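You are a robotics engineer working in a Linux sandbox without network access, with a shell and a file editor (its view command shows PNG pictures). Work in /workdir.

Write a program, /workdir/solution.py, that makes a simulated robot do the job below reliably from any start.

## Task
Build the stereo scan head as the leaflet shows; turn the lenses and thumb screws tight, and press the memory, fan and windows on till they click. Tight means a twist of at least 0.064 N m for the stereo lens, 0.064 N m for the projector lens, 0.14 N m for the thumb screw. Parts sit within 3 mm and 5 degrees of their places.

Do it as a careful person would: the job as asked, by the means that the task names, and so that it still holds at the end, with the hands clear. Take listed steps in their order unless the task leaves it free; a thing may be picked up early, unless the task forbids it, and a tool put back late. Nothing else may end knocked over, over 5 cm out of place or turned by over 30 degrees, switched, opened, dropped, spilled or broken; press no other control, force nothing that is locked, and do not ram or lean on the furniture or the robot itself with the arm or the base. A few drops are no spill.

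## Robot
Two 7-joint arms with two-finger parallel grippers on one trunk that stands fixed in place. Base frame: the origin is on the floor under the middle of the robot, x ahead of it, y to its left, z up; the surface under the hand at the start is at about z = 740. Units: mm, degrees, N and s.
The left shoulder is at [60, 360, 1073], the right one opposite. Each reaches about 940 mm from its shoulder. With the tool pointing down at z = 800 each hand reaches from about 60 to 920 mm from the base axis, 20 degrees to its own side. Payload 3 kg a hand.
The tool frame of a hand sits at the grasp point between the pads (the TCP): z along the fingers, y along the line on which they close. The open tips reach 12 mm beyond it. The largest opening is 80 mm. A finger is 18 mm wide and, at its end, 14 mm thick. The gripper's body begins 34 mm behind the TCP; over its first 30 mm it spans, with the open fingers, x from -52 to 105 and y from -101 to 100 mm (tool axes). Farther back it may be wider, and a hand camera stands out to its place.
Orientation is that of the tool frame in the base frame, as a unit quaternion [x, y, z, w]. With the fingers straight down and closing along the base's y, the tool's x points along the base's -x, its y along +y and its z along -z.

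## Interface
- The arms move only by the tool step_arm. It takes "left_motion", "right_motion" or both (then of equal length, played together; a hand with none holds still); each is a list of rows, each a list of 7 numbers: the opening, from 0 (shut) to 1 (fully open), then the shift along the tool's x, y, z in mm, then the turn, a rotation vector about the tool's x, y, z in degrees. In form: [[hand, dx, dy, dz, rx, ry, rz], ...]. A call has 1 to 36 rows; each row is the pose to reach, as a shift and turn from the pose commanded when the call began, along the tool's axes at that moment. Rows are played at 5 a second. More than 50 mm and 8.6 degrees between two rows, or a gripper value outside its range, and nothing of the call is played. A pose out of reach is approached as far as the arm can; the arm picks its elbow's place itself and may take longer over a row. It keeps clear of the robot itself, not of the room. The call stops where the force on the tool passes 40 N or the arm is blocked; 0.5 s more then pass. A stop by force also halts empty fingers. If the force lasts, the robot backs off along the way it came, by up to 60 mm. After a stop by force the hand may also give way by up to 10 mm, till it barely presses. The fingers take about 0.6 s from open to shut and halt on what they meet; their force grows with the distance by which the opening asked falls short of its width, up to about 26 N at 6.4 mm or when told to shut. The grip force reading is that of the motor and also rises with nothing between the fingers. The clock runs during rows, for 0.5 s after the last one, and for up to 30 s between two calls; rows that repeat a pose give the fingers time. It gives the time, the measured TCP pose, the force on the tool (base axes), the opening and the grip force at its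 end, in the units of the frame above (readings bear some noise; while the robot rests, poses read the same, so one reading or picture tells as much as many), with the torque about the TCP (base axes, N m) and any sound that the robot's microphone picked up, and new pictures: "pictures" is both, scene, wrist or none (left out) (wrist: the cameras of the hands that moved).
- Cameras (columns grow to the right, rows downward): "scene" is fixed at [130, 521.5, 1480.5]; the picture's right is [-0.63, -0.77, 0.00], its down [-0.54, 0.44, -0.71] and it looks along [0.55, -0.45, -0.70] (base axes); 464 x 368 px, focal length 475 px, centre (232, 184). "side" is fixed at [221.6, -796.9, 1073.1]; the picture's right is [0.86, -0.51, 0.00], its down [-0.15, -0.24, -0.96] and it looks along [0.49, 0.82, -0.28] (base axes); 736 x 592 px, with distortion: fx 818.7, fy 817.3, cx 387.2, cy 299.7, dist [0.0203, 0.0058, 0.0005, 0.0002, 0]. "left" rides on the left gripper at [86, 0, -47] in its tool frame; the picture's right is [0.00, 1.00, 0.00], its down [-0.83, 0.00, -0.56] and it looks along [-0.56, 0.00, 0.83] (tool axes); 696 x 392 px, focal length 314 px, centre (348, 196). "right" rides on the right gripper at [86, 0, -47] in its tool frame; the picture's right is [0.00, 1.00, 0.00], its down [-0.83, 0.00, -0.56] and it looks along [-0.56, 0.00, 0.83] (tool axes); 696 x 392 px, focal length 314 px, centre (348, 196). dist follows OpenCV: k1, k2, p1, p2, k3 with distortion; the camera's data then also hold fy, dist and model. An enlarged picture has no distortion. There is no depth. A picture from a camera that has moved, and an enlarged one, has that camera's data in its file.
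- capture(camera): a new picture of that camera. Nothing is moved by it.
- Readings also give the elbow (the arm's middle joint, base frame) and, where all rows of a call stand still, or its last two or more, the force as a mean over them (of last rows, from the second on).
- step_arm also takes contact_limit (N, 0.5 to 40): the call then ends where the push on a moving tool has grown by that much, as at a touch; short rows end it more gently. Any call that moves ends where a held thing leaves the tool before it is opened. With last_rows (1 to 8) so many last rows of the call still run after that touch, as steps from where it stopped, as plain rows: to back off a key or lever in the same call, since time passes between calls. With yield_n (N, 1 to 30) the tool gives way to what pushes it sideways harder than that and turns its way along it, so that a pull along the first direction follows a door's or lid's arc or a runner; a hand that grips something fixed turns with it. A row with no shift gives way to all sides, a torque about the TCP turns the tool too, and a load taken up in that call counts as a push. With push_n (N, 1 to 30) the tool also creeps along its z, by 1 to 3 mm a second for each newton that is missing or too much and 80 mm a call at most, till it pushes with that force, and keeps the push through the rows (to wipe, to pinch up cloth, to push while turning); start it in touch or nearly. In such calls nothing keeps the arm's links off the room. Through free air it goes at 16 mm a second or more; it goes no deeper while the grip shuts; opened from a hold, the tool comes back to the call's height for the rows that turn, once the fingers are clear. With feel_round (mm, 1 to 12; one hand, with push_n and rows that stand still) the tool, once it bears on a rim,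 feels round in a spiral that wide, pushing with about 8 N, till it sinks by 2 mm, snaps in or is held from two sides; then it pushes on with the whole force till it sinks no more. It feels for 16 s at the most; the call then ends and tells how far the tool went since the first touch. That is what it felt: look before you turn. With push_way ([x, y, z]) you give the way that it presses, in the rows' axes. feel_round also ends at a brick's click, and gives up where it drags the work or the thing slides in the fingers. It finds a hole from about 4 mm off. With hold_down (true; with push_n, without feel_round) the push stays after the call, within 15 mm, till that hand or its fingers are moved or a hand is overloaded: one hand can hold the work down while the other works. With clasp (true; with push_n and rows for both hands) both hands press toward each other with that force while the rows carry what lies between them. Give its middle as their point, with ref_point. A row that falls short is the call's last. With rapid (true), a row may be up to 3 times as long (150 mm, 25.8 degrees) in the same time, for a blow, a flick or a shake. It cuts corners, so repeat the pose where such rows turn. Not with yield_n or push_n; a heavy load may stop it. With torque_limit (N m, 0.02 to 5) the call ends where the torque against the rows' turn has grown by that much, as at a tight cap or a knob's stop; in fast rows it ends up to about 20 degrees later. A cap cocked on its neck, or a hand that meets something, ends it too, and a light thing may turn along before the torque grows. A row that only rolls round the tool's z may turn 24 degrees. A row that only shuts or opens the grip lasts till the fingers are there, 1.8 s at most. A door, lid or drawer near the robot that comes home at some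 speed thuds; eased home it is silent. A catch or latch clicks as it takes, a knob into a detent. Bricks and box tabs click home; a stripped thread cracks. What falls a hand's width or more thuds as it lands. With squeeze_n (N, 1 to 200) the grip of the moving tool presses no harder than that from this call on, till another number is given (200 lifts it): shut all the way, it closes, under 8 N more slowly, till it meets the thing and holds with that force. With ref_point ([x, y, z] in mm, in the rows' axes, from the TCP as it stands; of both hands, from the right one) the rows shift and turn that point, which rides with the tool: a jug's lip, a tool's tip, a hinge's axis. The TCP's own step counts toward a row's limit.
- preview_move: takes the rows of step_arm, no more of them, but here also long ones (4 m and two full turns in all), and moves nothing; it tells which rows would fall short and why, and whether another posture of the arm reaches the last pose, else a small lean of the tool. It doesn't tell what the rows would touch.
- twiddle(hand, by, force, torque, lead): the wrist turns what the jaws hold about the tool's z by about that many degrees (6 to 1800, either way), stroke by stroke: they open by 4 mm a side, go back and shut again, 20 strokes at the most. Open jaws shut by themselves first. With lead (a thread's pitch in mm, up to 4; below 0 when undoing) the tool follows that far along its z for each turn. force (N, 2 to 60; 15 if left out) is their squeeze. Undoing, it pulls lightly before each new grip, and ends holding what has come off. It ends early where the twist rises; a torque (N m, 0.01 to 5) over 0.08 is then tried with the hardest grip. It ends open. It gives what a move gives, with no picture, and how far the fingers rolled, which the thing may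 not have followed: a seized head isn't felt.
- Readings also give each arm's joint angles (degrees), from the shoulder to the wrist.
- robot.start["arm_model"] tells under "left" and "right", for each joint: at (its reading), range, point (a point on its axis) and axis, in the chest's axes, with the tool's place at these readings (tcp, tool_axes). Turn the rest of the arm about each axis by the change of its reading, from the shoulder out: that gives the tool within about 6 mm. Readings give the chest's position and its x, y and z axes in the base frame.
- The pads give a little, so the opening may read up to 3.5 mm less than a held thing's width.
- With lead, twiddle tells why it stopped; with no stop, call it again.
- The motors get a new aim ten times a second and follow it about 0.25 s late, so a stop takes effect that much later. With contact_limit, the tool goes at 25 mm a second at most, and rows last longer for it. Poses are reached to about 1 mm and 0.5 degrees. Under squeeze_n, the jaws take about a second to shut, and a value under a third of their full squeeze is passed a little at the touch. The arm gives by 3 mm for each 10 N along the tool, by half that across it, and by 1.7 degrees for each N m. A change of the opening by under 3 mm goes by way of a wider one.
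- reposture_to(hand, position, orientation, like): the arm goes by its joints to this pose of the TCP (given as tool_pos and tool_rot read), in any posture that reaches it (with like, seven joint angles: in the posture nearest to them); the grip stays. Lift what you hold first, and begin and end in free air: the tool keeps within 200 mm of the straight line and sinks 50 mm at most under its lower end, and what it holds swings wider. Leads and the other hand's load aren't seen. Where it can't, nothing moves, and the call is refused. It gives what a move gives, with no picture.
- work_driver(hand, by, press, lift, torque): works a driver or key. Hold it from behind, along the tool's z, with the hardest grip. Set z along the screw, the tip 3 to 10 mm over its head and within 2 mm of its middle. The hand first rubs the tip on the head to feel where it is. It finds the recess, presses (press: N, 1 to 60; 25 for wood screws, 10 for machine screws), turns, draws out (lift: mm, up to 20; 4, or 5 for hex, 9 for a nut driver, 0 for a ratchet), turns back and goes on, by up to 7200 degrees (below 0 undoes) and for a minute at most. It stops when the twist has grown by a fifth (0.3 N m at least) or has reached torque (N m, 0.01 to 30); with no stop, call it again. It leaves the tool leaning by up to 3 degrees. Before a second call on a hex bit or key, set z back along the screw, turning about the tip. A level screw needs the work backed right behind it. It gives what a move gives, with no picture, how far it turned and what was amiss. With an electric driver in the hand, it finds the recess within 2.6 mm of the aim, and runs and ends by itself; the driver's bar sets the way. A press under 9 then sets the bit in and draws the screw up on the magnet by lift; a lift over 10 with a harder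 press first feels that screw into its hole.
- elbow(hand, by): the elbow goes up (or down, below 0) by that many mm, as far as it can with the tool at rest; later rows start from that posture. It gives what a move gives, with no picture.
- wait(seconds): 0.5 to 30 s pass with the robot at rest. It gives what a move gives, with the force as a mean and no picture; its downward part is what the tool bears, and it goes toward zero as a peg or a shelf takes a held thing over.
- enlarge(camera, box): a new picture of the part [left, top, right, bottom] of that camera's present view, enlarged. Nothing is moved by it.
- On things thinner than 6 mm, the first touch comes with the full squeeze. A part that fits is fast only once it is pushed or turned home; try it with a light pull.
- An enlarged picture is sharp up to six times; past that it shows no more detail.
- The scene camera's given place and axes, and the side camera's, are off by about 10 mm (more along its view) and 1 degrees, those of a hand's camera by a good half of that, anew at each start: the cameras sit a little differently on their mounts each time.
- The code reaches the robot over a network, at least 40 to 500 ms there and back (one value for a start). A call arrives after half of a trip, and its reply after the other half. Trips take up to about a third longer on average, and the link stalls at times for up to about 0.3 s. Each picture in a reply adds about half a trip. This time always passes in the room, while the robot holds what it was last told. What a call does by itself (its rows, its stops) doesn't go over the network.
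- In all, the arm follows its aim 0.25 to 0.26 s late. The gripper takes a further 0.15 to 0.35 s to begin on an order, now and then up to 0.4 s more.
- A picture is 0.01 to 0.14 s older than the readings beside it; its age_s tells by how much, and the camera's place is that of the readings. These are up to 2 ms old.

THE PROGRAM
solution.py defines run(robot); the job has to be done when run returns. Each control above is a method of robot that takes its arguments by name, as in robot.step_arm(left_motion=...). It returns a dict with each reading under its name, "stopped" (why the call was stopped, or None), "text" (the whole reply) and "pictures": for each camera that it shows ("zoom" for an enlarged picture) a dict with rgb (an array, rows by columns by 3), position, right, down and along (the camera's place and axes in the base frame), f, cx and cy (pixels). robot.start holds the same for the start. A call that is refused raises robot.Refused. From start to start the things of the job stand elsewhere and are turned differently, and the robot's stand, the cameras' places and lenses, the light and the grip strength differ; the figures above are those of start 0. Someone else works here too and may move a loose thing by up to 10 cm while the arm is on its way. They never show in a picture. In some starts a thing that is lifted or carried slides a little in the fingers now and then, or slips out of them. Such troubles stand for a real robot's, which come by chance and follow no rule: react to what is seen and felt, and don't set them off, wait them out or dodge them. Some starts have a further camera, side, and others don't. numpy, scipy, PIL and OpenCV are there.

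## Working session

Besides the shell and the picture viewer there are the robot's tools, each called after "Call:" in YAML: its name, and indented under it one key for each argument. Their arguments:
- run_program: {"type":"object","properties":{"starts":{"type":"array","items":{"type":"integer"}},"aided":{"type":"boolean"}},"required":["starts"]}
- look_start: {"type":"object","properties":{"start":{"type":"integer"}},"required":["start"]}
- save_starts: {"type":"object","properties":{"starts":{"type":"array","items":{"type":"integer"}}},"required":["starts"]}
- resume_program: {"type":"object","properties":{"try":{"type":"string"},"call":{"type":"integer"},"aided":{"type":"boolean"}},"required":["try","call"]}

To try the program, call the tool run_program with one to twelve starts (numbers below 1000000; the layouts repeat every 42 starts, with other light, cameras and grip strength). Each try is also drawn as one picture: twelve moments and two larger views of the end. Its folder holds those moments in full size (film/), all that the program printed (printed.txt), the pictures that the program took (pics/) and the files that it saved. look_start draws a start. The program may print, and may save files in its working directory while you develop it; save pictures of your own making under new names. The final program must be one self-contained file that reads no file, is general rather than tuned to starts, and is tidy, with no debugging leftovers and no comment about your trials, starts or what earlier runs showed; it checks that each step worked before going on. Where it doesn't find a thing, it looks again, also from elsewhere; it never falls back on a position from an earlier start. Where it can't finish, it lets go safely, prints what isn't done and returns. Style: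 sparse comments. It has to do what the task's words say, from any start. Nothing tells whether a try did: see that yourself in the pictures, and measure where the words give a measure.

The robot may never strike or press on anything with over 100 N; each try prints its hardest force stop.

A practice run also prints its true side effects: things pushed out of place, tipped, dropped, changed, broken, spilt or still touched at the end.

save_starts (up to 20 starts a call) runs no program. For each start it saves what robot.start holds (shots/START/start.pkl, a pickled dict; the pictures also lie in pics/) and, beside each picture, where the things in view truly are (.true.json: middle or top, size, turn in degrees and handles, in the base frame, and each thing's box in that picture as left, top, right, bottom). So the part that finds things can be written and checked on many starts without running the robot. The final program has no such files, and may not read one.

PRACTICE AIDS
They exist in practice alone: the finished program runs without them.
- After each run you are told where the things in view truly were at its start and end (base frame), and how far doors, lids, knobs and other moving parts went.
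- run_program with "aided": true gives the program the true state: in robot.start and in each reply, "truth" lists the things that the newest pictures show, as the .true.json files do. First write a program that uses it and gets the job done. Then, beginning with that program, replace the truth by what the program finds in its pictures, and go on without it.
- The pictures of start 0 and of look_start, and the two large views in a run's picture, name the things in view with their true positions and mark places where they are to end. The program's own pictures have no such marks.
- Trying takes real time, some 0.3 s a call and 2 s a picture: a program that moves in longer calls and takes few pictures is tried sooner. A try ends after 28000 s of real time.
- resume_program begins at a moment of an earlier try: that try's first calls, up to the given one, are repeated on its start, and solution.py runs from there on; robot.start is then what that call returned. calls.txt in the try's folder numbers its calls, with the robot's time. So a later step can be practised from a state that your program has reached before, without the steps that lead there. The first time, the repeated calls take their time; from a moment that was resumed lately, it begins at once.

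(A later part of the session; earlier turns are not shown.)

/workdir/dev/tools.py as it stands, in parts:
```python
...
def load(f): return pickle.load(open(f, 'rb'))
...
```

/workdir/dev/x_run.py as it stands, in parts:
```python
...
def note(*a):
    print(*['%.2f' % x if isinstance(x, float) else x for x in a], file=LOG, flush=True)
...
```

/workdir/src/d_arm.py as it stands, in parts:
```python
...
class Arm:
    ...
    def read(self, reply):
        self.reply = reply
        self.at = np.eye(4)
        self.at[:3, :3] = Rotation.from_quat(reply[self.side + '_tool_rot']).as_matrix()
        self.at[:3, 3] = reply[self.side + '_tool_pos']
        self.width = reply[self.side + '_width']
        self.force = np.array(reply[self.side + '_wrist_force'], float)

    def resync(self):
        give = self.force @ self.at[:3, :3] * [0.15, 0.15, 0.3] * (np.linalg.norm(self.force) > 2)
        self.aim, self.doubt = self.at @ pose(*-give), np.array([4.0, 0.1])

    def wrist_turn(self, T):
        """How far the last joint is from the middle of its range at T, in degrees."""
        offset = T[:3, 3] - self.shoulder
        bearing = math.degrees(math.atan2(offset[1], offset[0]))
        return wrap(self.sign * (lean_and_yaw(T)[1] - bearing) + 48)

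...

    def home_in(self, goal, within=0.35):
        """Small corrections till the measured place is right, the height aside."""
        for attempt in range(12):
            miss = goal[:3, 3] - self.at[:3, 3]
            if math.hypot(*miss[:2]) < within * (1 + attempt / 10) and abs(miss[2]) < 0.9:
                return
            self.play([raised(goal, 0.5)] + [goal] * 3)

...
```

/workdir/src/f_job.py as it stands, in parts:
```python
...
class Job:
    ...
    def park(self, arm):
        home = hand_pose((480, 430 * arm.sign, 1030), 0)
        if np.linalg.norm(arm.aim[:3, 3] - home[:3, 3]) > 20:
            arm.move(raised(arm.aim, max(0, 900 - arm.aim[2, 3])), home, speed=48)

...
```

```bash
cd /workdir && cat src/f_job.py dev/x_run.py dev/build.py dev/show.sh
```

```text
# ---------------------------------------------------------------- the job

class Trouble(Exception):
    pass


class Thing:
    def __init__(self, kind, T):
        self.kind, self.T = kind, T


Step = collections.namedtuple('Step', 'name kind base u seat entry push twist')

# Each part goes on its base at u along it. It enters at the level `entry` and sits at the level `seat`.
STEPS = [Step(*s) for s in (
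    ('board', BOARD, 'chassis', -62, 25, 31, 5, 0),
    ('heat sink', SINK, 'board', -13, 3.1, 11, 5, 0),
    ('memory', MEMORY, 'board', 22, 1.6, 9.3, 20, 0),
    ('fan', FAN, 'heat sink', 0, 16, 20, 20, 0),
    ('projector', PROJECTOR, 'chassis', 18, 16, 23, 5, 0),
    ('left camera', CAMERA, 'chassis', -125, 16, 23, 5, 0),
    ('right camera', CAMERA, 'chassis', 125, 16, 23, 5, 0),
    ('slide', SLIDE, 'projector', 0, 23.5, 30, 5, 0),
    ('projector lens', BEAM_LENS, 'projector', 0, 24, 39, 5, 0.064),
    ('left lens', LENS, 'left camera', 0, 28, 32, 5, 0.064),
    ('right lens', LENS, 'right camera', 0, 28, 32, 5, 0.064),
    ('cartridge', CARTRIDGE, 'chassis', 89, 16, 26, 5, 0),
    ('texture camera', TEXTURE, 'chassis', 58, 16, 23, 5, 0),
    ('cover', COVER, 'chassis', 0, 16, 84, 8, 0),
    ('left screw', SCREW, 'cover', -170, 57, 73, 5, 0.14),
    ('right screw', SCREW, 'cover', 170, 57, 73, 5, 0.14),
    ('left red window', RED, 'cover', -125, 68, 73, 20, 0),
    ('white window', WHITE, 'cover', 18, 68, 73, 20, 0),
    ('green window', GREEN, 'cover', 58, 68, 73, 20, 0),
    ('right red window', RED, 'cover', 125, 68, 73, 20, 0))]

PITCHES = sorted(range(-35, 36, 5), key=abs)
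IN_HAND = np.array([3, 3, 3, 0.1, 0.1, 0.1])


class Job:
    def __init__(self, robot):
        self.robot = robot
        self.arms = [Arm(robot, 'left'), Arm(robot, 'right')]
        self.things, self.named, self.done = [], {}, []
        self.back = 930.0

    def obstacles(self, *left_out):
        return Obstacles([t for t in self.things if t not in left_out], self.back)

    def park(self, arm):
        home = hand_pose((480, 430 * arm.sign, 1030), 0)
        if np.linalg.norm(arm.aim[:3, 3] - home[:3, 3]) > 20:
            arm.move(raised(arm.aim, max(0, 900 - arm.aim[2, 3])), home, speed=48)

    def survey(self):
        views = {}
        for arm in self.arms:
            self.park(arm)
        for arm in self.arms:
            s = arm.sign
            views[arm] = []
            for x, y, z, yaw, pitch in ((540, 270, 1000, 0, 0), (690, 350, 970, -90, 0), (690, 110, 915, -90, -10), (620, 70, 915, 0, 15),
                                        (690, 110, 915, 75, 0), (680, 150, 930, 75, -28), (740, 200, 940, 0, 0)):
                arm.move(hand_pose((x, y * s, z), yaw * s, pitch))
                views[arm].append(arm.look())
            self.park(arm)
            chassis = calibrate(views[arm], find(CHASSIS, views[arm][:1], TABLE)[0][1])
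        self.named['chassis'] = Thing(CHASSIS, chassis)
        self.things.append(self.named['chassis'])
        left, right = self.arms
        for arm, kind, count in ((right, COVER, 1), (left, FULL_RACK, 1), (left, BOARD, 1), (left, SINK, 1), (left, FAN, 1), (left, RED, 2),
                                 (left, GREEN, 1), (left, WHITE, 1), (right, PROJECTOR, 1), (right, CAMERA, 2), (right, TEXTURE, 1),
                                 (right, CARTRIDGE, 1), (right, SLIDE, 1), (right, LENS, 2), (right, BEAM_LENS, 1)):
            def vacant(T):
                centre = T[:3, 3] + [0, 0, 2]
                return 470 < centre[0] < 930 and (kind is COVER or centre[1] * arm.sign > 0) and not any(
                    inside(t, centre) for t in self.things)
            seen = views[arm] if kind is COVER else [views[arm][i] for i in (0, 1, 6)]
            for score, T in find(kind, seen, TABLE, vacant)[:count]:
                if kind is FULL_RACK:
                    self.things += [Thing(RACK, T), Thing(MEMORY, T @ pose(z=18)), Thing(SCREW, T @ pose(-36, 0, 5)), Thing(SCREW, T @ pose(-76, 0, 5))]
                else:
                    self.things.append(Thing(kind, T))

    def travel(self, arm, goal, held=None, opening=None):
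        """Up, across and down, just high enough to clear everything."""
        points = hand_skin(max(arm.width, opening or 0))
        if held:
            points = np.r_[points, apply(inv(arm.at) @ held.T, held.kind.skin)]
        obstacles = self.obstacles(held)
        level = max(arm.aim[2, 3], goal[2, 3])
        for level in np.arange(level, level + 200, 10):
            start, end = (raised(T, level - T[2, 3]) for T in (arm.aim, goal))
            if obstacles.clearance(np.array([apply(T, points) for T in arm.between(start, end, 10)])).min() > 14:
                break
        G = inv(arm.at) @ held.T if held else None
        whole = arm.move((start, 25), (end, 40), (goal, 20), opening=opening)
        if held:
            held.T = arm.at @ G
        if not whole:
            raise Trouble('the way was blocked')

    def look(self, arm, target, radius, *subjects):
        view = arm.look(target, radius)
        near = [t for t in self.things if t not in subjects and np.linalg.norm(t.T[:2, 3] - target[:2]) < t.kind.radius + 90]
        view.blockers += [(t.T, t.kind.solids) for t in near]
        return view

    def refit(self, thing, view, radius=4, span=6):
        T, score = settle(thing.kind, thing.T, [view], radius, span)
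        if score < 0.3:
            raise Trouble(f'the {thing.kind.name} is not where it was')
        thing.T = T

    def choose(self, thing, start, goal):
        obstacles, free_turn = self.obstacles(thing), not thing.kind.period
        return min((plan(arm, thing.kind, start, goal, obstacles, free_turn, PITCHES) for arm in self.arms), key=lambda p: p.cost)

    def pick(self, thing, way):
        arm, kind = way.arm, thing.kind
        for other in self.arms:
            if other is not arm:
                self.park(other)
        self.travel(arm, raised(thing.T @ way.grasp, 45), opening=min(80, way.width + 2 * way.margin))
        self.refit(thing, self.look(arm, apply(thing.T, [0, 0, kind.height / 2]), kind.radius + 18, thing))
        goal = thing.T @ way.grasp
        if not arm.move((raised(goal, 22), 10), (goal, 5), contact_limit=8):
            raise Trouble(f'the fingers met something at the {kind.name}')
        arm.home_in(goal, 0.5)
        arm.grip(0)
        if not way.width - 4.5 < arm.width < way.width + 2.5:
            raise Trouble(f'the {kind.name} is not gripped')
        G = pinched(kind, inv(arm.at) @ thing.T)
        arm.move((raised(arm.aim, 25), 6))
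        thing.T = arm.at @ G

    def insert(self, thing, step, way):
        arm, kind, base = way.arm, thing.kind, self.named[step.base]
        G = inv(arm.at) @ thing.T
        spin = yaw_of(inv(base.T) @ way.goal)
        place = lambda z: base.T @ pose(step.u, 0, z, spin)
        self.travel(arm, place(step.entry + 35) @ inv(G), thing)
        view = self.look(arm, apply(place(step.entry), [0, 0, 17]), kind.radius + 35, thing)
        held = fit(kind.model, thing.T, [view], IN_HAND)
        view.blockers = [b for b in view.blockers if b[0] is not base.T]
        note('in hand', (inv(thing.T) @ held)[:3, 3], rotvec_of(inv(thing.T) @ held))
        view.blockers.append((thing.T, kind.solids))
        self.refit(base, view, 2, 1)
        above = place(step.entry + 3) @ inv(G)
        arm.move((above, 8))
        arm.home_in(above)
        note('above', (inv(place(0)) @ arm.at @ G)[:3, 3])
        arm.press(4, min(36, int(step.entry - step.seat) + 8), yield_n=1.5)
        note('touch', (inv(place(0)) @ arm.at @ G)[:3, 3], arm.force)
        if step.push > 5:
            for force in (8, 14):
                arm.press(force, 6)
                note('pressed', (inv(place(0)) @ arm.at @ G)[:3, 3], arm.force)
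        arm.press(1, 5)
        note('eased', (inv(place(0)) @ arm.at @ G)[:3, 3], arm.force)
        thing.T = arm.at @ G
        if step.twist:
            arm.read(self.robot.twiddle(hand=arm.side, by=720, force=15, torque=1.6 * step.twist, lead=1))
            arm.resync()
            arm.opening = arm.width
        else:
            arm.grip(way.width + 6)
        arm.move((raised(arm.aim, 20), 8), (raised(arm.aim, 45), 15))
        view = self.look(arm, apply(thing.T, [0, 0, kind.height / 2]), kind.radius + 18, thing)
        thing.T = fit(kind.model, thing.T, [view])
        note('left', (inv(place(0)) @ thing.T)[:3, 3], rotvec_of(inv(place(0)) @ thing.T))

    def put_down(self, thing, way):
        arm, kind = way.arm, thing.kind
        G = inv(arm.at) @ thing.T
        self.travel(arm, raised(way.goal, 20) @ inv(G), thing)
        arm.move((raised(way.goal, 4) @ inv(G), 8))
        arm.press(3, 8)
        arm.press(1, 4)
        thing.T = upright(arm.at @ G, TABLE)
        arm.grip(way.width + 6)
        arm.move((raised(arm.aim, 30), 10))

    def free_spot(self, thing, yaw):
        others = np.concatenate([apply(t.T, t.kind.skin) for t in self.things if t is not thing])[:, :2]
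        spots = patch(np.arange(520, 640, 10), np.arange(-150, 151, 15), [TABLE])
        room = np.linalg.norm(spots[:, None, :2] - others, axis=-1).min(1)
        return pose(*spots[(np.minimum(room, 125) - 0.05 * np.abs(spots[:, 1])).argmax()], yaw)

    def fit_part(self, step):
        goal = self.named[step.base].T @ pose(step.u, 0, step.seat)
        loose = [t for t in self.things if t.kind is step.kind and t not in self.named.values()]
        thing = min(loose, key=lambda t: distance(t.T, goal))
        way = self.choose(thing, thing.T, goal)
        if step.kind not in (MEMORY, SCREW) and (way.grasp is None or tilt_of(way.grasp) < 179):
            spot = self.free_spot(thing, yaw_of(goal))
            if step.twist or self.choose(thing, spot, goal).cost + 2.5 < way.cost:
                way = self.choose(thing, thing.T, spot)
                note('relay', way.arm.side, way.cost, way.grasp[:3, 3], lean_and_yaw(way.grasp), way.margin)
                self.pick(thing, way)
                self.put_down(thing, way)
                way = self.choose(thing, thing.T, goal)
        note(step.name, way.arm.side, way.cost, way.grasp[:3, 3], lean_and_yaw(way.grasp), way.margin)
        self.pick(thing, way)
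        self.insert(thing, step, way)
        self.named[step.name] = thing


def pinched(kind, G):
    """A part's pose in the tool frame once the pads have centred it and squared it up."""
    point = [kind.grip[0], 0, kind.grip[2]]
    x, _, z = apply(G, point)
    normal = G[:3, np.abs(G[1, :2]).argmax()] if kind.period else unit(np.cross(G[:3, 2], np.cross([0, 1, 0], G[:3, 2])))
    G = turn(np.degrees(np.cross(normal * np.sign(normal[1]), [0, 1, 0]))) @ G
    return pose(*([x, 0, z] - apply(G, point))) @ G


def upright(T, z):
    return pose(*T[:2, 3], z, yaw_of(T))


def inside(thing, point):
    x, y, _ = apply(inv(thing.T), point)
    return any(abs(x - s[1]) < s[3] + 3 and abs(y - s[2]) < s[4] + 3 for s in thing.kind.solids)
import pickle, base64, time, traceback, zlib
np.set_printoptions(precision=2, suppress=True, linewidth=200)
LOG = open('log.txt', 'w')
def note(*a):
    print(*['%.2f' % x if isinstance(x, float) else x for x in a], file=LOG, flush=True)
class Spy:
    def __init__(self, robot, n=0):
        self._r, self.start, self.n = robot, robot.start, n
        self.Refused = robot.Refused
    def __getattr__(self, name):
        f = getattr(self._r, name)
        def call(**k):
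            r = f(**k); self.n += 1
            side = k.get('hand') or k.get('camera') or ('left' if 'left_motion' in k else 'right')
            opts = {a: b for a, b in k.items() if 'motion' not in a and a not in ('hand', 'camera', 'push_way', 'box')}
            rows = k.get(side + '_motion')
            words = [l for l in r['text'].split('\n') if l and not any(l.startswith(p) for p in ('left joints', 'right joints', 'clock', 'left_', 'right_', 'chest', 'truth'))] if name not in ('enlarge', 'capture') else []
            if side + '_tool_pos' in r and name not in ('enlarge', 'capture'):
                note('   #%d %s %s %s %s t=%.0f j=%s p=%s F=%s w=%.1f %s' % (self.n, name, side[0], len(rows) if rows else '', opts or '', r['clock'], ','.join('%.0f' % j for j in r[side + '_joint angles']), np.array(r[side + '_tool_pos']),
                     np.array(r[side + '_wrist_force']), r[side + '_width'], ' | '.join(words)[:700]))
            return r
        return call
_init = View.__init__
VIEWS = []
def _keep(self, picture, mount, blockers=()):
    _init(self, picture, mount, blockers); self.picture = picture; self.no = SPY.n; VIEWS.append(self)
View.__init__ = _keep
_fit = fit
def fit(model, T, views, *a, **k):
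    out = _fit(model, T, views, *a, **k)
    if len(views) == 1 and WATCH:
        v = views[0]
        name = [n for n, x in globals().items() if isinstance(x, Kind) and x.model is model]
        d = inv(T) @ out
        note('      fit #%d' % v.no, name, 'moved', d[:3, 3], rotvec_of(d), 'support %.2f %.2f' % support(model, out, views))
        if not hasattr(v, 'drawn'): v.drawn = v.picture['rgb'][:, :, ::-1].copy()
        for p in Edges(model, out, v).uv:
            cv2.circle(v.drawn, tuple(int(x) for x in np.round(p * 16)), 14, (255, 0, 255), -1, cv2.LINE_AA, 4)
        cv2.imwrite('v%03d.jpg' % v.no, v.drawn)
        v.fits = getattr(v, 'fits', []) + [(name, T, out)]
        pickle.dump((v.picture, v.mount, v.blockers, v.fits), open('v%03d.pkl' % v.no, 'wb'))
    return out
WATCH = False
KINDS = {n: x for n, x in list(globals().items()) if isinstance(x, Kind)}
def save(job, label):
    name = lambda k: [n for n, x in KINDS.items() if x is k][0]
    S = dict(n=SPY.n, things=[(name(t.kind), {k: v for k, v in vars(t).items() if k != 'kind'}) for t in job.things], named={k: job.things.index(t) for k, t in job.named.items()},
             arms=[{k: v for k, v in vars(a).items() if k not in ('robot', 'reply')} for a in job.arms], other={k: v for k, v in vars(job).items() if k not in ('robot', 'arms', 'things', 'named')})
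    pickle.dump(S, open('ck_%03d.pkl' % SPY.n, 'wb'))
    note('== checkpoint', label, 'call', SPY.n)
def restore(job, S):
    for n, d in S['things']:
        t = Thing(KINDS[n], d['T']); vars(t).update(d); job.things.append(t)
    job.named = {k: job.things[i] for k, i in S['named'].items()}
    for a, d in zip(job.arms, S['arms']): vars(a).update(d)
    vars(job).update(S['other']); SPY.n = S['n']
def run(robot):
    global SPY, WATCH
    SPY = Spy(robot)
    job = Job(SPY)
    try:
        if STATE: restore(job, pickle.loads(zlib.decompress(base64.b64decode(STATE))))
        else:
            job.survey()
            for t in job.things: note(t.kind.name, t.T[:3, 3], yaw_of(t.T))
            save(job, 'survey')
        WATCH = True
        if 'experiment' in globals(): return experiment(job)
        for step in STEPS[:LAST]:
            if step.name not in job.named:
                job.fit_part(step); save(job, step.name)
    except Exception:
        note(traceback.format_exc()); print(traceback.format_exc()[-300:])
import glob, sys, base64, zlib
src = ''.join(open(f).read() for f in sorted(glob.glob('/workdir/src/*.py')))
state, last, extras = None, 99, []
for a in sys.argv[1:]:
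    if a.endswith('.pkl'): state = base64.b64encode(zlib.compress(open(a, 'rb').read())).decode()
    elif a.isdigit(): last = int(a)
    else: extras.append(a)
if extras: src += '\nSTATE = %r\nLAST = %d\n' % (state, last)
for extra in extras:
    src += '\n\n' + open(extra).read()
open('/workdir/solution.py', 'w').write(src.rstrip() + '\n')
compile(src, 's', 'exec')
#!/bin/bash
# show.sh RUN [from-pattern]
cd /workdir/runs/$1_start*; grep -v "step_arm [lr] [0-9]*  t=.*w=[0-9.]* $" log.txt | grep -v "fit #\|contact_limit': 8.*w=[0-9.]* $\|'push_n': 1}.*w=[0-9.]* $\|^eased" | cut -c1-${2:-330} | sed 's/ j=[-0-9,]*//; s/^ *//; s/step_arm //; s/  */ /g'
```

View /workdir/start0/pics/000_side.png

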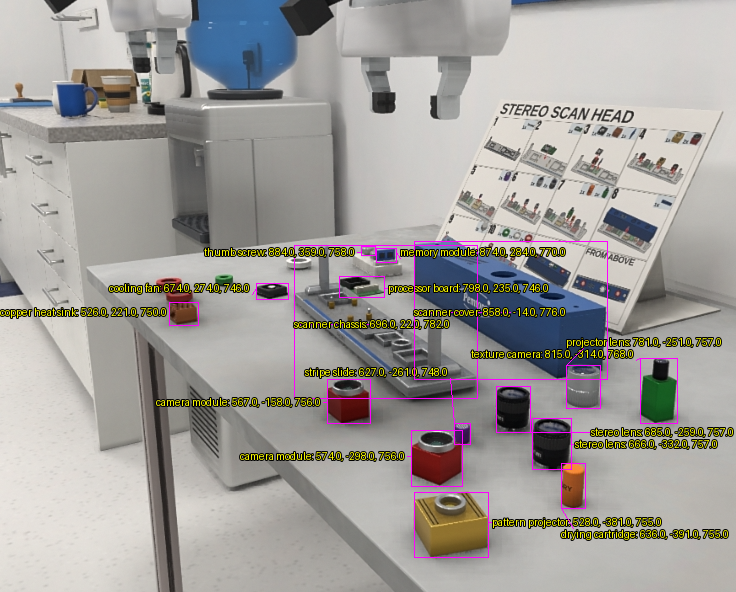

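```bash
cd /workdir && ls runs runs/018_start0 runs/017_start0 | head -120; tail -30 runs/018_start0/log.txt | cut -c1-330; cat dev/mont.py
```

```text
runs:
002_start0
003_start0
004_start0
005_start0
006_start0
007_start0
008_start0
008_start1
008_start2
008_start3
008_start4
008_start5
008_start6
008_start7
008_start8
008_start9
009_start0
010_start0
011_start0
012_start0
013_start0
014_start0
015_start0
016_start0
017_start0
018_start0

runs/017_start0:
calls.txt
ck_169.pkl
ck_189.pkl
ck_208.pkl
film
film.png
log.txt
pics
printed.txt
solution.py
v136.jpg
v136.pkl
v141.jpg
v141.pkl
v151.jpg
v151.pkl
v154.jpg
v154.pkl
v157.jpg
v157.pkl
v169.jpg
v169.pkl
v172.jpg
v172.pkl
v176.jpg
v176.pkl
v179.jpg
v179.pkl
v189.jpg
v189.pkl
v191.jpg
v191.pkl
v195.jpg
v195.pkl
v198.jpg
v198.pkl
v208.jpg
v208.pkl
v210.jpg
v210.pkl
v214.jpg
v214.pkl

runs/018_start0:
calls.txt
film
film.png
log.txt
pics
printed.txt
solution.py
v210.jpg
v210.pkl
projector lens right 0.32 [ 0. -0. 31.] (array([0., 0., 0.]), 165.0) 7
   #209 step_arm r 11  t=428 j=146,-80,-108,76,-75,76,-37 p=[ 779.  -247.7  816.1] F=[0.1 0.4 0.6] w=44.9 
      fit #210 ['BEAM_LENS'] moved [-0.18 -0.08 -0.  ] [-0. -0. -0.] support 0.69 1.00
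   #211 step_arm r 10 {'contact_limit': 8} t=431 j=148,-84,-111,73,-77,72,-38 p=[ 782.  -251.   771.1] F=[-0.2  0.5  0.6] w=44.9 
   #212 step_arm r 4  t=433 j=147,-84,-111,73,-77,72,-38 p=[ 780.4 -251.   769.8] F=[ 0.2 -0.5  0.7] w=44.9 
   #213 step_arm r 4  t=434 j=147,-83,-111,74,-78,72,-37 p=[ 779.7 -250.5  771.1] F=[0.4 0.4 0.7] w=44.9 
   #214 step_arm r 4  t=436 j=147,-83,-111,74,-78,72,-37 p=[ 779.7 -250.5  771. ] F=[ 0.2 -0.1 -1.3] w=44.9 
   #215 step_arm r 4  t=437 j=147,-84,-111,74,-78,72,-37 p=[ 780.8 -250.8  770.6] F=[-0.3 -0.8  0. ] w=44.9 
   #216 step_arm r 3  t=439 j=147,-84,-111,73,-77,72,-38 p=[ 780.9 -250.9  770.7] F=[-0.5  0.4  1. ] w=29.9 
   #217 step_arm r 7  t=441 j=146,-82,-110,75,-76,74,-38 p=[ 780.  -250.4  794.7] F=[-0.3 -0.1 -0.8] w=29.9 
   #218 step_arm r 12  t=445 j=164,-89,-92,76,-89,88,-23 p=[695.5  -2.2 862.1] F=[ 0.3 -0.5 -0.9] w=29.9 right hand out of reach, approached as far as the arm can: row 11 (row 11: joint 1 at its end (1 is at the shoulder); short by 4.0 mm and 0.0 degrees)
Traceback (most recent call last):
  File "solution.py", line 1066, in run
    job.fit_part(step); save(job, step.name)
    ~~~~~~~~~~~~^^^^^^
  File "solution.py", line 971, in fit_part
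    self.insert(thing, step, way)
    ~~~~~~~~~~~^^^^^^^^^^^^^^^^^^
  File "solution.py", line 908, in insert
    self.travel(arm, place(step.entry + 35) @ inv(G), thing)
    ~~~~~~~~~~~^^^^^^^^^^^^^^^^^^^^^^^^^^^^^^^^^^^^^^^^^^^^^
  File "solution.py", line 867, in travel
    raise Trouble('the way was blocked')
<run_path>.Trouble: the way was blocked

import sys, cv2, numpy as np
def mont(files, cols=2, flip=False, scale=1.0, out='/tmp/m.png', label=True):
    ims=[]
    for f in files:
        a=cv2.imread(f) if isinstance(f,str) else f
        if flip: a=a[::-1,::-1].copy()
        if scale!=1: a=cv2.resize(a,None,fx=scale,fy=scale,interpolation=cv2.INTER_CUBIC if scale>1 else cv2.INTER_AREA)
        if label and isinstance(f,str): cv2.putText(a,f.split('/')[-1][:-4],(4,14),0,0.5,(0,0,255),1)
        ims.append(a)
    h=max(a.shape[0] for a in ims); w=max(a.shape[1] for a in ims)
    rows=(len(ims)+cols-1)//cols
    W=np.zeros((rows*h,cols*w,3),np.uint8)
    for i,a in enumerate(ims): W[(i//cols)*h:(i//cols)*h+a.shape[0],(i%cols)*w:(i%cols)*w+a.shape[1]]=a
    cv2.imwrite(out,W)
if __name__=='__main__':
    import argparse
    ap=argparse.ArgumentParser(); ap.add_argument('files',nargs='+'); ap.add_argument('-c',type=int,default=2); ap.add_argument('-f',action='store_true'); ap.add_argument('-s',type=float,default=1); ap.add_argument('-o',default='/tmp/m.png')
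    a=ap.parse_args(); mont(a.files,a.c,a.f,a.s,a.o)
```

```bash
cd /workdir && ls -ld --time-style=full-iso runs/* | awk '{print $7,$9}'; for r in 009 010 011 012 013 014 015 016 017 018; do ls -l --time-style=full-iso runs/${r}_start0/solution.py runs/${r}_start0/log.txt 2>/dev/null| awk '{printf "%s %s  ", $7,$9}'; tail -1 runs/${r}_start0/calls.txt | cut -c1-100; done; head -30 runs/017_start0/calls.txt | cut -c1-150; python3 -c "
import pickle
s=pickle.load(open('shots/0/start.pkl','rb'))
print(s.keys()); 
import pprint; pprint.pprint(s['arm_model']['right'],width=200,compact=True)"
```

```text
17:19:44.755298786 runs/002_start0
17:21:29.963303196 runs/003_start0
17:25:07.363312307 runs/004_start0
17:31:05.735327328 runs/005_start0
17:36:00.247339671 runs/006_start0
17:41:19.479353051 runs/007_start0
17:55:19.827388272 runs/008_start0
17:55:22.707388393 runs/008_start1
17:54:11.171385394 runs/008_start2
17:55:20.487388299 runs/008_start3
17:54:07.759385251 runs/008_start4
17:56:00.943389995 runs/008_start5
17:55:40.707389147 runs/008_start6
17:54:11.667385415 runs/008_start7
17:54:07.859385255 runs/008_start8
17:55:18.871388232 runs/008_start9
18:26:36.751466938 runs/009_start0
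18:29:41.523474682 runs/010_start0
18:33:07.755483326 runs/011_start0
18:37:14.766240737 runs/012_start0
18:39:28.895499300 runs/013_start0
18:43:15.283508788 runs/014_start0
18:48:20.019521561 runs/015_start0
18:54:07.151536110 runs/016_start0
19:01:02.579553521 runs/017_start0
19:06:52.315568179 runs/018_start0
18:26:24.923466442 runs/009_start0/log.txt  18:23:13.609558500 runs/009_start0/solution.py  64 159.5 s enlarge
18:29:28.435474133 runs/010_start0/log.txt  18:27:42.459469692 runs/010_start0/solution.py  78 165.5 s step_arm
18:32:58.807482951 runs/011_start0/log.txt  18:32:14.452828485 runs/011_start0/solution.py  67 100.4 s capture
18:37:14.766240737 runs/012_start0/log.txt  18:34:56.013242552 runs/012_start0/solution.py  78 216.4 s step_arm
18:39:19.567498909 runs/013_start0/log.txt  18:38:14.341669005 runs/013_start0/solution.py  105 197.5 s step_arm
18:42:58.143508070 runs/014_start0/log.txt  18:40:24.355903231 runs/014_start0/solution.py  65 156.1 s enlarge
18:48:00.779520754 runs/015_start0/log.txt  18:44:13.249990465 runs/015_start0/solution.py  147 293.8 s enlarge
18:53:36.103534808 runs/016_start0/log.txt  18:49:49.774602629 runs/016_start0/solution.py  144 288.5 s enlarge
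19:00:28.387552088 runs/017_start0/log.txt  18:55:26.025802805 runs/017_start0/solution.py  216 442.6 s step_arm
19:06:20.651566852 runs/018_start0/log.txt  19:03:34.348447043 runs/018_start0/solution.py  218 444.6 s step_arm
1 2.3 s step_arm
2 4.7 s step_arm
3 6.9 s step_arm
4 7.0 s capture
5 10.8 s step_arm
6 11.0 s capture
7 13.8 s step_arm
8 13.9 s capture
9 18.0 s step_arm
10 18.4 s capture
11 22.1 s step_arm
12 22.2 s capture
13 24.3 s step_arm
14 24.6 s capture
15 28.5 s step_arm
16 28.7 s capture
17 31.6 s step_arm
18 37.3 s step_arm
19 37.4 s capture
20 41.1 s step_arm
21 41.4 s capture
22 44.1 s step_arm
23 44.3 s capture
24 48.4 s step_arm
25 48.6 s capture
26 52.4 s step_arm
27 52.5 s capture
28 54.6 s step_arm
29 54.9 s capture
30 58.9 s step_arm
dict_keys(['stopped', 'text', 'clock', 'left_tool_pos', 'left_tool_rot', 'left_wrist_force', 'left_wrist_torque', 'left_width', 'left_gripper_force', 'left_joint angles', 'left_elbow', 'right_tool_pos', 'right_tool_rot', 'right_wrist_force', 'right_wrist_torque', 'right_width', 'right_gripper_force', 'right_joint angles', 'right_elbow', 'chest position', 'chest axes', 'pictures', 'arm_model'])
{'at': [9.47, 3.49, 5.16, 119.67, -0.38, 56.86, 14.84],
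 'axis': [[0.0, 0.0, 1.0], [-0.1645, 0.9864, 0.0], [0.0601, 0.01, 0.9981], [-0.2523, 0.9676, 0.0055], [0.8094, 0.2142, -0.5468], [-0.2558, 0.9667, 0.0], [-0.0001, 0.0, -1.0]],
 'point': [[60.0, -360.0, 0.0], [60.0, -360.0, 0.0], [79.0, -356.8, 315.4], [158.7, -336.0, 310.4], [513.2, -242.8, 169.5], [513.2, -242.8, 169.5], [598.3, -220.3, 62.5]],
 'range': [[-164.0, 164.0], [-99.0, 99.0], [-164.0, 164.0], [6.0, 174.0], [-164.0, 164.0], [-33.0, 179.0], [-209.0, 119.0]],
 'slides': [False, False, False, False, False, False, False],
 'tcp': [598.3, -220.3, -37.5],
 'tool_axes': [[-1.0, 0.0004, 0.0001], [0.0004, 1.0, 0.0], [-0.0001, 0.0, -1.0]]}
```

```bash
cd /workdir && python3 - <<'E'
import re
s=open('src/d_arm.py').read()
s=s.replace('''    def home_in(self''','''    def wound(self):
        joints = self.reply[self.side + '_joint angles']
        return abs(joints[0]) > 75 or abs(joints[2]) > 55

    def unwind(self):
        """Back to the elbow-up posture; the hand has to be in free air."""
        offset = self.at[:3, 3] - self.shoulder
        like = [math.degrees(math.atan2(offset[1], offset[0])), 10, 0, 115, 0, 55, float(self.wrist_turn(self.at)) * self.sign - 48]
        self.read(self.robot.reposture_to(hand=self.side, position=[float(x) for x in self.at[:3, 3]], like=like,
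                                          orientation=[float(x) for x in Rotation.from_matrix(self.at[:3, :3]).as_quat()]))
        self.resync()

    def home_in(self''')
open('src/d_arm.py','w').write(s)
s=open('src/f_job.py').read()
s=s.replace('''home, speed=48)
''','''home, speed=48)
        if arm.wound():
            arm.unwind()
''')
s=s.replace('''            if other is not arm:
                self.park(other)''','''            if other is not arm or arm.wound():
                self.park(other)''')
open('src/f_job.py','w').write(s)
E
python3 - <<'E'
import pickle,glob,math,numpy as np
exec(open('/workdir/src/a_head.py').read())
for k in range(4):
    s=pickle.load(open('/workdir/shots/%d/start.pkl'%k,'rb'))
    for side,sg in (('left',1),('right',-1)):
        p=np.array(s[side+'_tool_pos'])-[60,360*sg,1073]
        print(side,s[side+'_tool_rot'],round(math.degrees(math.atan2(p[1],p[0]))),s[side+'_joint angles'], s['arm_model'][side]['range'][6], s['arm_model'][side]['axis'][0], s['arm_model'][side]['axis'][6])
E
```

```text
left [0.0, 1.0, 0.0, 0.0] -24 [18.4, -11.3, 5.8, 132.1, 1.3, 59.2, 23.4] [-209.0, 119.0] [0.0, 0.0, -1.0] [-0.0001, 0.0001, 1.0]
right [0.0, 1.0, 0.0, 0.0] 15 [9.5, 3.5, 5.2, 119.7, -0.4, 56.9, 14.8] [-209.0, 119.0] [0.0, 0.0, 1.0] [-0.0001, 0.0, -1.0]
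left [0.0, 1.0, 0.0, 0.0] -16 [8.7, -6.9, 6.9, 126.5, 1.0, 60.4, 15.1] [-209.0, 119.0] [0.0, 0.0, -1.0] [0.0001, 0.0, 1.0]
right [0.0, 1.0, 0.0, 0.0] -1 [0.7, -7.0, -1.6, 121.8, -0.2, 65.2, -0.7] [-209.0, 119.0] [0.0, 0.0, 1.0] [-0.0002, 0.0, -1.0]
left [0.0, 1.0, 0.0, 0.0] -15 [8.8, -7.7, 6.2, 136.5, 1.1, 51.2, 14.3] [-209.0, 119.0] [0.0, 0.0, -1.0] [0.0, 0.0, 1.0]
right [0.0, 1.0, 0.0, 0.0] 7 [4.4, 2.6, 2.3, 113.2, -0.1, 64.2, 6.8] [-209.0, 119.0] [0.0, 0.0, 1.0] [0.0001, 0.0, -1.0]
left [0.0, 1.0, 0.0, 0.0] -19 [13.8, -8.2, 5.0, 128.9, 0.8, 59.3, 18.3] [-209.0, 119.0] [0.0, 0.0, -1.0] [-0.0001, 0.0, 1.0]
right [0.0, 1.0, 0.0, 0.0] 8 [5.7, 7.9, 2.6, 118.2, -0.4, 53.9, 8.6] [-209.0, 119.0] [0.0, 0.0, 1.0] [0.0001, 0.0, -1.0]
```

```bash
cd /workdir && python3 - <<'E'
s=open('src/d_arm.py').read()
s=s.replace("like = [math.degrees(math.atan2(offset[1], offset[0])), 10, 0, 115, 0, 55, float(self.wrist_turn(self.at)) * self.sign - 48]",
"like = [-self.sign * math.degrees(math.atan2(offset[1], offset[0])), 0, 0, 120, 0, 60, float(self.wrist_turn(self.at)) - 48]")
open('src/d_arm.py','w').write(s)
E
python3 dev/build.py dev/x_run.py runs/017_start0/ck_208.pkl 13
```

```text
(no output)
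```

Call:
resume_program:
  try: "017_start0"
  call: 208

```text
start 0: the program ran to its end; ended at 845 s after 120 calls; force stops 0; side effects: none; picture: runs/019_start0/film.png
truly, at the start (base frame, mm): scanner chassis middle [696.0, 22.0, 782.0], turned -97.0 degrees; processor board middle [798.0, 235.0, 746.0], turned -90.0 degrees; copper heat sink middle [526.0, 221.0, 750.0], turned -88.0 degrees; camera module middle [567.0, -158.0, 756.0], turned -91.0 degrees; camera module middle [574.0, -298.0, 756.0], turned -72.0 degrees; pattern projector middle [528.0, -381.0, 755.0], turned -105.0 degrees; stripe slide middle [627.0, -261.0, 748.0], turned -71.0 degrees; texture camera middle [815.0, -314.0, 768.0], turned -99.0 degrees; drying cartridge middle [636.0, -391.0, 755.0], turned -91.0 degrees; scanner cover middle [858.0, -14.0, 776.0], turned -99.0 degrees; cooling fan middle [674.0, 274.0, 746.0], turned -79.0 degrees; memory module middle [874.0, 284.0, 770.0], turned -98.0 degrees; stereo lens middle [685.0, -259.0, 757.0], turned -107.0 degrees; stereo lens middle [666.0, -332.0, 757.0], turned -110.0 degrees; projector lens middle [781.0, -251.0, 757.0], turned -111.0 degrees; thumb screw middle [884.0, 359.0, 758.0], turned -98.0 degrees
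truly, at the end (base frame, mm): scanner chassis middle [696.0, 22.0, 782.0], turned -97.0 degrees; processor board middle [704.0, 84.0, 771.0], turned -97.0 degrees; copper heat sink middle [706.0, 97.0, 779.0], turned -97.0 degrees; camera module middle [711.0, 146.0, 772.0], turned -98.0 degrees; camera module middle [680.0, -102.0, 772.0], turned -99.0 degrees; pattern projector middle [694.0, 4.0, 771.0], turned -97.0 degrees; stripe slide middle [694.0, 4.0, 787.0], turned -49.0 degrees; texture camera middle [689.0, -35.0, 784.0], turned -97.0 degrees; drying cartridge middle [685.0, -66.0, 771.0], turned -68.0 degrees; scanner cover middle [858.0, -14.0, 776.0], turned -99.0 degrees; cooling fan middle [706.0, 97.0, 791.0], turned -97.0 degrees; memory module middle [701.0, 62.0, 778.0], turned -97.0 degrees; stereo lens middle [711.0, 146.0, 802.0], turned -68.0 degrees; stereo lens middle [680.0, -102.0, 802.0], turned -88.0 degrees; projector lens middle [694.0, 4.0, 798.0], turned -103.0 degrees; thumb screw middle [884.0, 359.0, 758.0], turned -98.0 degrees
```

```bash
cd /workdir && dev/show.sh 019 420; grep -o "j=[-0-9,]*" runs/019_start0/log.txt | uniq | awk 'NR%3==0' | tr '\n' ' '
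```

```text
projector lens right 0.32 [ 0. -0. 31.] (array([0., 0., 0.]), 165.0) 7
#210 reposture_to r {'position': [484.0, -429.6, 1031.9], 'like': [-9.322020610246533, 0, 0, 120, 0, 60, -9.551203422722097], 'orientation': [-0.0019999790003307444, 0.9999895001653721, -0.0009999895001653722, -0.003999958000661489]} t=432 p=[ 484. -429.5 1032.1] F=[0.4 0.1 0.2] w=19.8 
in hand [0.79 0.09 2.07] [ 0.22 2.02 -0. ]
above [ 0.03 0.08 42. ]
#224 r 23 {'push_n': 4, 'yield_n': 1.5} t=464 p=[694.2 4.1 813.1] F=[-1.2 -0.9 4.3] w=29.8 
touch [-0.59 0.39 26.4 ] [-1.2 -0.9 4.3]
#226 twiddle r {'by': 720, 'force': 15, 'torque': 0.1024, 'lead': 1} t=520 p=[693.8 4. 812.4] F=[ 1.5 0.1 -0.2] w=47.2 fingers rolled: 720.0 | strokes: 6
left [ 1.09 -0.29 26.4 ] [0.08 0.04 0.1 ]
== checkpoint projector lens call 228
relay right 0.09 [ 0. -0. 31.] (array([0., 0., 0.]), 150.0) 7
#237 r 8 {'push_n': 3} t=550 p=[521. 0.9 771.3] F=[-1.1 -1.4 4.1] w=28.9 
left lens left 0.09 [-0. 0. 31.] (array([-0., -0., 0.]), -15.000000000000002) 7
in hand [ 0.04 -0.22 2. ] [-0.28 -1.5 0. ]
above [-0.14 0.07 35.1 ]
#258 l 12 {'push_n': 4, 'yield_n': 1.5} t=595 p=[710.9 148.8 820. ] F=[-2. 0.7 3. ] w=28.8 
touch [ 0.12 0.23 26.8 ] [-2. 0.7 3. ]
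#260 twiddle l {'by': 720, 'force': 15, 'torque': 0.1024, 'lead': 1} t=650 p=[710.4 146.9 820.1] F=[1.2 0.3 0.1] w=45.0 fingers rolled: 720.0 | strokes: 6
left [-0.65 -0.68 26.9 ] [0.03 0.02 0.24]
== checkpoint left lens call 262
right lens right 0.12 [ 0. -0. 31.] (array([0., 0., 0.]), 135.0) 7
in hand [-0.18 0.54 2.79] [5.13 2.77 0. ]
above [ 0.58 0.03 34.8 ]
#281 r 12 {'push_n': 4, 'yield_n': 1.5} t=693 p=[ 679.7 -102.5 817.1] F=[-0.1 0.4 3.1] w=28.9 
touch [ 0.48 0.14 30.1 ] [-0.1 0.4 3.1]
#283 twiddle r {'by': 720, 'force': 15, 'torque': 0.1024, 'lead': 1} t=748 p=[ 680.1 -102. 818.2] F=[ 0.1 0.4 -0.3] w=45.1 fingers rolled: 720.0 | strokes: 6
left [ 0.96 0.06 30.1 ] [0.01 0.01 0.23]
== checkpoint right lens call 285
cartridge right 2.61 [-0.92 0.92 31.38] (array([-7.07, -7.07, 0. ]), 135.0) 7
in hand [-0.3 0.2 1.16] [1.15 1.38 0. ]
above [ 0.29 0.13 29.8 ]
#299 r 18 {'push_n': 4, 'yield_n': 1.5} t=791 p=[685.5 -65. 787.4] F=[-1.5 -1.2 4. ] w=15.1 
touch [ 0.22 0.09 16.2 ] [-1.5 -1.2 4. ]
left [ 0.54 -0.17 16.2 ] [0.05 0.06 0.12]
== checkpoint cartridge call 303
texture camera right 0.84 [ 0. -0. 40.] (array([0., 0., 0.]), 180.0) 7
in hand [-1.05 0.54 -1.38] [ 0.55 -0.24 -1.12]
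above [-0.52 -0.01 26.2 ]
#324 r 15 {'push_n': 4, 'yield_n': 1.5} t=839 p=[689.1 -33.9 796.4] F=[-0.5 -0.5 4.6] w=21.2 
touch [-0.74 0.16 15.9 ] [-0.5 -0.5 4.6]
left [-0.46 0.13 16. ] [-0.08 0.08 -0.78]
== checkpoint texture camera call 328
j=-0,52,12,80,-12,50,-60 j=-0,53,12,80,-12,48,-60 j=18,50,16,80,-15,51,-45 j=17,48,17,80,-16,54,-44 j=-1,41,10,107,-12,33,-43 j=20,34,18,118,-19,30,-30 j=19,33,18,119,-18,31,-31 j=33,35,5,118,-6,27,-42 j=19,38,-1,96,1,46,-51 j=19,41,-1,95,1,43,-51 j=10,43,9,95,-9,43,-46 j=-2,31,5,115,-5,34,-39 j=-2,38,4,113,-6,30,-38 j=12,41,12,98,-12,42,-37 j=9,37,15,98,-12,48,-36 j=-4,36,2,114,-15,37,-35 j=17,50,12,83,-19,56,-31 j=17,52,12,83,-19,55,-31 j=17,47,12,84,-18,59,-31 j=-6,61,14,67,-15,53,-71 j=-6,58,14,69,-15,55,-71 j=14,50,17,86,-18,47,-46 j=14,49,17,86,-18,47,-46 
```

```bash
cd /workdir
cat > dev/e_tw.py <<'E'
def experiment(job):
    r = job.robot
    def truth(cam='right'):
        c = r.capture(camera='side')
        for t in c.get('truth', []):
            if 'lens' in str(t.get('name')): note('     ', {k: v for k, v in t.items() if k != 'box'})
    truth()
    for k in range(4):
        a = r.twiddle(hand='right', by=300, force=15, torque=0.1, lead=0.8)
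        note(a['text'].replace('\n', ' / ')[:900] if k == 0 else '', {k: v for k, v in a.items() if not any(k.startswith(p) for p in ('left', 'right_j', 'right_e', 'chest', 'text', 'truth', 'pictures'))})
        truth()
E
python3 dev/build.py dev/x_run.py dev/e_tw.py runs/019_start0/ck_285.pkl; cat shots/0/pics/*side.true.json | head -c 600
```

```text
{"time_s": 0.0, "things": [{"name": "scanner chassis", "centre": [696.0, 22.0, 782.0], "size": [380.0, 78.0, 84.0], "yaw": -97.0, "tilt": 0, "foot_top_z": [740.0, 824.0], "box": [294, 245, 477, 398]}, {"name": "processor board", "centre": [798.0, 235.0, 746.0], "size": [78.0, 42.0, 11.0], "yaw": -90.0, "tilt": 0, "foot_top_z": [740.0, 751.0], "box": [339, 276, 384, 297]}, {"name": "copper heat sink", "centre": [526.0, 221.0, 750.0], "size": [28.0, 28.0, 20.0], "yaw": -88.0, "tilt": 0, "foot_top_z": [740.0, 760.0], "box": [169, 302, 198, 325]}, {"name": "camera module", "centre": [567.0, -158.0
```

Call:
resume_program:
  try: "019_start0"
  call: 283
  aided: true

```text
start 0: the program ran to its end; ended at 825 s after 9 calls; force stops 0; side effects: none; picture: runs/020_start0/film.png
truly, at the start (base frame, mm): scanner chassis middle [696.0, 22.0, 782.0], turned -97.0 degrees; processor board middle [798.0, 235.0, 746.0], turned -90.0 degrees; copper heat sink middle [526.0, 221.0, 750.0], turned -88.0 degrees; camera module middle [567.0, -158.0, 756.0], turned -91.0 degrees; camera module middle [574.0, -298.0, 756.0], turned -72.0 degrees; pattern projector middle [528.0, -381.0, 755.0], turned -105.0 degrees; stripe slide middle [627.0, -261.0, 748.0], turned -71.0 degrees; texture camera middle [815.0, -314.0, 768.0], turned -99.0 degrees; drying cartridge middle [636.0, -391.0, 755.0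], turned -91.0 degrees; scanner cover middle [858.0, -14.0, 776.0], turned -99.0 degrees; cooling fan middle [674.0, 274.0, 746.0], turned -79.0 degrees; memory module middle [874.0, 284.0, 770.0], turned -98.0 degrees; stereo lens middle [685.0, -259.0, 757.0], turned -107.0 degrees; stereo lens middle [666.0, -332.0, 757.0], turned -110.0 degrees; projector lens middle [781.0, -251.0, 757.0], turned -111.0 degrees; thumb screw middle [884.0, 359.0, 758.0], turned -98.0 degrees
truly, at the end (base frame, mm): scanner chassis middle [696.0, 22.0, 782.0], turned -97.0 degrees; processor board middle [705.0, 84.0, 771.0], turned -97.0 degrees; copper heat sink middle [706.0, 97.0, 779.0], turned -97.0 degrees; camera module middle [712.0, 146.0, 772.0], turned -97.0 degrees; camera module middle [680.0, -102.0, 772.0], turned -96.0 degrees; pattern projector middle [694.0, 4.0, 771.0], turned -97.0 degrees; stripe slide middle [695.0, 4.0, 787.0], turned -49.0 degrees; texture camera middle [815.0, -314.0, 768.0], turned -99.0 degrees; drying cartridge middle [636.0, -391.0, 755.0], turned -91.0 degrees; scanner cover middle [858.0, -14.0, 776.0], turned -99.0 degrees; cooling fan middle [706.0, 97.0, 791.0], turned -98.0 degrees; memory module middle [702.0, 62.0, 778.0], turned -97.0 degrees; stereo lens middle [712.0, 146.0, 802.0], turned -69.0 degrees; stereo lens middle [680.0, -102.0, 801.0], turned -85.0 degrees; projector lens middle [694.0, 4.0, 798.0], turned -103.0 degrees; thumb screw middle [884.0, 359.0, 758.0], turned -98.0 degrees
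```

```bash
cd /workdir && cut -c1-1100 runs/020_start0/log.txt | sed 's/np.float64//g'
```

```text
      {'name': 'stereo lens', 'centre': [712.0, 146.0, 802.0], 'size': [30.0, 29.0, 34.0], 'yaw': -69.0, 'tilt': 0, 'foot_top_z': [785.0, 819.0]}
      {'name': 'stereo lens', 'centre': [681.0, -102.0, 802.0], 'size': [30.0, 29.0, 34.0], 'yaw': -86.0, 'tilt': 0, 'foot_top_z': [785.0, 819.0]}
      {'name': 'projector lens', 'centre': [694.0, 4.0, 798.0], 'size': [31.0, 31.0, 34.0], 'yaw': -103.0, 'tilt': 0, 'foot_top_z': [781.0, 815.0]}
   #287 twiddle r  {'by': 300, 'force': 15, 'torque': 0.1, 'lead': 0.8} t=770 j=30,41,-8,97,8,43,71 p=[ 680.7 -101.1  818.9] F=[0.1 0.4 0.6] w=44.9 fingers rolled: 300.0 | strokes: 3
clock: 770.2 / left_tool_pos: [482.7, 431.8, 1028.3] / left_tool_rot: [-0.004, 1.0, -0.004, -0.003] / left_wrist_force: [-0.2, -0.7, -0.2] / left_mean force: [-0.22, 0.06, -0.04] / left_wrist_torque: [0.03, 0.0, 0.01] / left_width: 45.0 / left_gripper_force: 0.0 / left_joint angles: [-6.6, -17.2, -3.1, 143.8, -0.6, 53.8, -8.8] / left_elbow: [46.9, 363.6, 1398.6] / right_tool_pos: [680.7, -101.1, 818.9] / right_tool_rot: [0.452, 0.892, -0.004, -0.004] / right_wrist_force: [0.1, 0.4, 0.6] / right_mean force: [0.26, 0.14, -0.05] / right_wrist_torque: [-0.01, 0.01, 0.01] / right_width: 44.9 / right_gripper_force: 0.0 / right_joint angles: [30.2, 41.3, -8.5, 97.0, 8.2, 43.0, 71.4] / right_elbow: [298.8, -236.0, 1259.3] / chest position: [0.2, 0.3, 1073.2] / chest axes: [[1.0, 0.0, 0.0], [0.0, 1.0, 0.0], [0.0, 0.0, 1.0]] / fingers rolled: 300.0 / strokes: 3 {'stopped': None, 'clock': 770.2, 'right_tool_pos': [680.7, -101.1, 818.9], 'right_tool_rot': [0.452, 0.892, -0.004, -0.004], 'right_wrist_force': [0.1, 0.4, 0.6], 'right_mean force': [0.26, 0.14, -0.05], 'right_wrist_torque':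 [-0.01, 0
      {'name': 'stereo lens', 'centre': [712.0, 146.0, 802.0], 'size': [30.0, 29.0, 34.0], 'yaw': -69.0, 'tilt': 0, 'foot_top_z': [785.0, 819.0]}
      {'name': 'stereo lens', 'centre': [680.0, -102.0, 801.0], 'size': [30.0, 29.0, 34.0], 'yaw': -27.0, 'tilt': 0, 'foot_top_z': [784.0, 818.0]}
      {'name': 'projector lens', 'centre': [694.0, 4.0, 798.0], 'size': [31.0, 31.0, 34.0], 'yaw': -103.0, 'tilt': 0, 'foot_top_z': [781.0, 815.0]}
   #289 twiddle r  {'by': 300, 'force': 15, 'torque': 0.1, 'lead': 0.8} t=796 j=10,42,14,97,-14,44,-36 p=[ 680.3 -101.2  818.7] F=[0.5 0.1 0.4] w=45.0 fingers rolled: 54.0 | strokes: 3 | stopped: the twist at the wrist rose to the torque asked for
 {'stopped': 'the twist at the wrist rose to the torque asked for', 'clock': 795.9, 'right_tool_pos': [680.3, -101.2, 818.7], 'right_tool_rot': [-0.551, 0.834, 0.002, -0.006], 'right_wrist_force': [0.5, 0.1, 0.4], 'right_mean force': [0.03, 0.1, 0.19], 'right_wrist_torque': [-0.01, 0.02, 0.02], 'right_width': 45.0, 'right_gripper_force': 0.1, 'fingers rolled': 54.0, 'strokes': 3}
      {'name': 'stereo lens', 'centre': [680.0, -102.0, 801.0], 'size': [30.0, 29.0, 34.0], 'yaw': -84.0, 'tilt': 0, 'foot_top_z': [784.0, 818.0]}
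      {'name': 'projector lens', 'centre': [694.0, 4.0, 798.0], 'size': [31.0, 31.0, 34.0], 'yaw': -103.0, 'tilt': 0, 'foot_top_z': [781.0, 815.0]}
   #291 twiddle r  {'by': 300, 'force': 15, 'torque': 0.1, 'lead': 0.8} t=810 j=11,42,12,97,-12,43,-26 p=[ 680.6 -101.   818.7] F=[-0.2  0.6 -0.2] w=45.3 fingers rolled: 2.0 | strokes: 2 | stopped: the twist at the wrist rose to the torque asked for
 {'stopped': 'the twist at the wrist rose to the torque asked for', 'clock': 810.2, 'right_tool_pos': [680.6, -101.0, 818.7], 'right_tool_rot': [-0.466, 0.885, 0.005, -0.004], 'right_wrist_force': [-0.2, 0.6, -0.2], 'right_mean force': [0.11, 0.11, 0.06], 'right_wrist_torque': [-0.02, 0.03, -0.07], 'right_width': 45.3, 'right_gripper_force': 0.0, 'fingers rolled': 2.0, 'strokes': 2}
      {'name': 'stereo lens', 'centre': [712.0, 146.0, 802.0], 'size': [30.0, 29.0, 34.0], 'yaw': -69.0, 'tilt': 0, 'foot_top_z': [785.0, 819.0]}
      {'name': 'stereo lens', 'centre': [680.0, -102.0, 801.0], 'size': [30.0, 29.0, 34.0], 'yaw': -87.0, 'tilt': 0, 'foot_top_z': [784.0, 818.0]}
      {'name': 'projector lens', 'centre': [694.0, 4.0, 798.0], 'size': [31.0, 31.0, 34.0], 'yaw': -103.0, 'tilt': 0, 'foot_top_z': [781.0, 815.0]}
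   #293 twiddle r  {'by': 300, 'force': 15, 'torque': 0.1, 'lead': 0.8} t=824 j=13,42,11,97,-10,42,-20 p=[ 680.6 -101.1  818.7] F=[ 0.4 -0.5  0.5] w=45.3 fingers rolled: 2.0 | strokes: 2 | stopped: the twist at the wrist rose to the torque asked for
 {'stopped': 'the twist at the wrist rose to the torque asked for', 'clock': 824.3, 'right_tool_pos': [680.6, -101.1, 818.7], 'right_tool_rot': [-0.407, 0.913, 0.004, -0.003], 'right_wrist_force': [0.4, -0.5, 0.5], 'right_mean force': [-0.13, -0.12, 0.08], 'right_wrist_torque': [0.01, 0.01, 0.02], 'right_width': 45.3, 'right_gripper_force': 0.1, 'fingers rolled': 2.0, 'strokes': 2}
      {'name': 'stereo lens', 'centre': [712.0, 146.0, 802.0], 'size': [30.0, 29.0, 34.0], 'yaw': -69.0, 'tilt': 0, 'foot_top_z': [785.0, 819.0]}
      {'name': 'stereo lens', 'centre': [680.0, -102.0, 801.0], 'size': [30.0, 29.0, 34.0], 'yaw': -85.0, 'tilt': 0, 'foot_top_z': [784.0, 818.0]}
      {'name': 'projector lens', 'centre': [694.0, 4.0, 798.0], 'size': [31.0, 31.0, 34.0], 'yaw': -103.0, 'tilt': 0, 'foot_top_z': [781.0, 815.0]}
```

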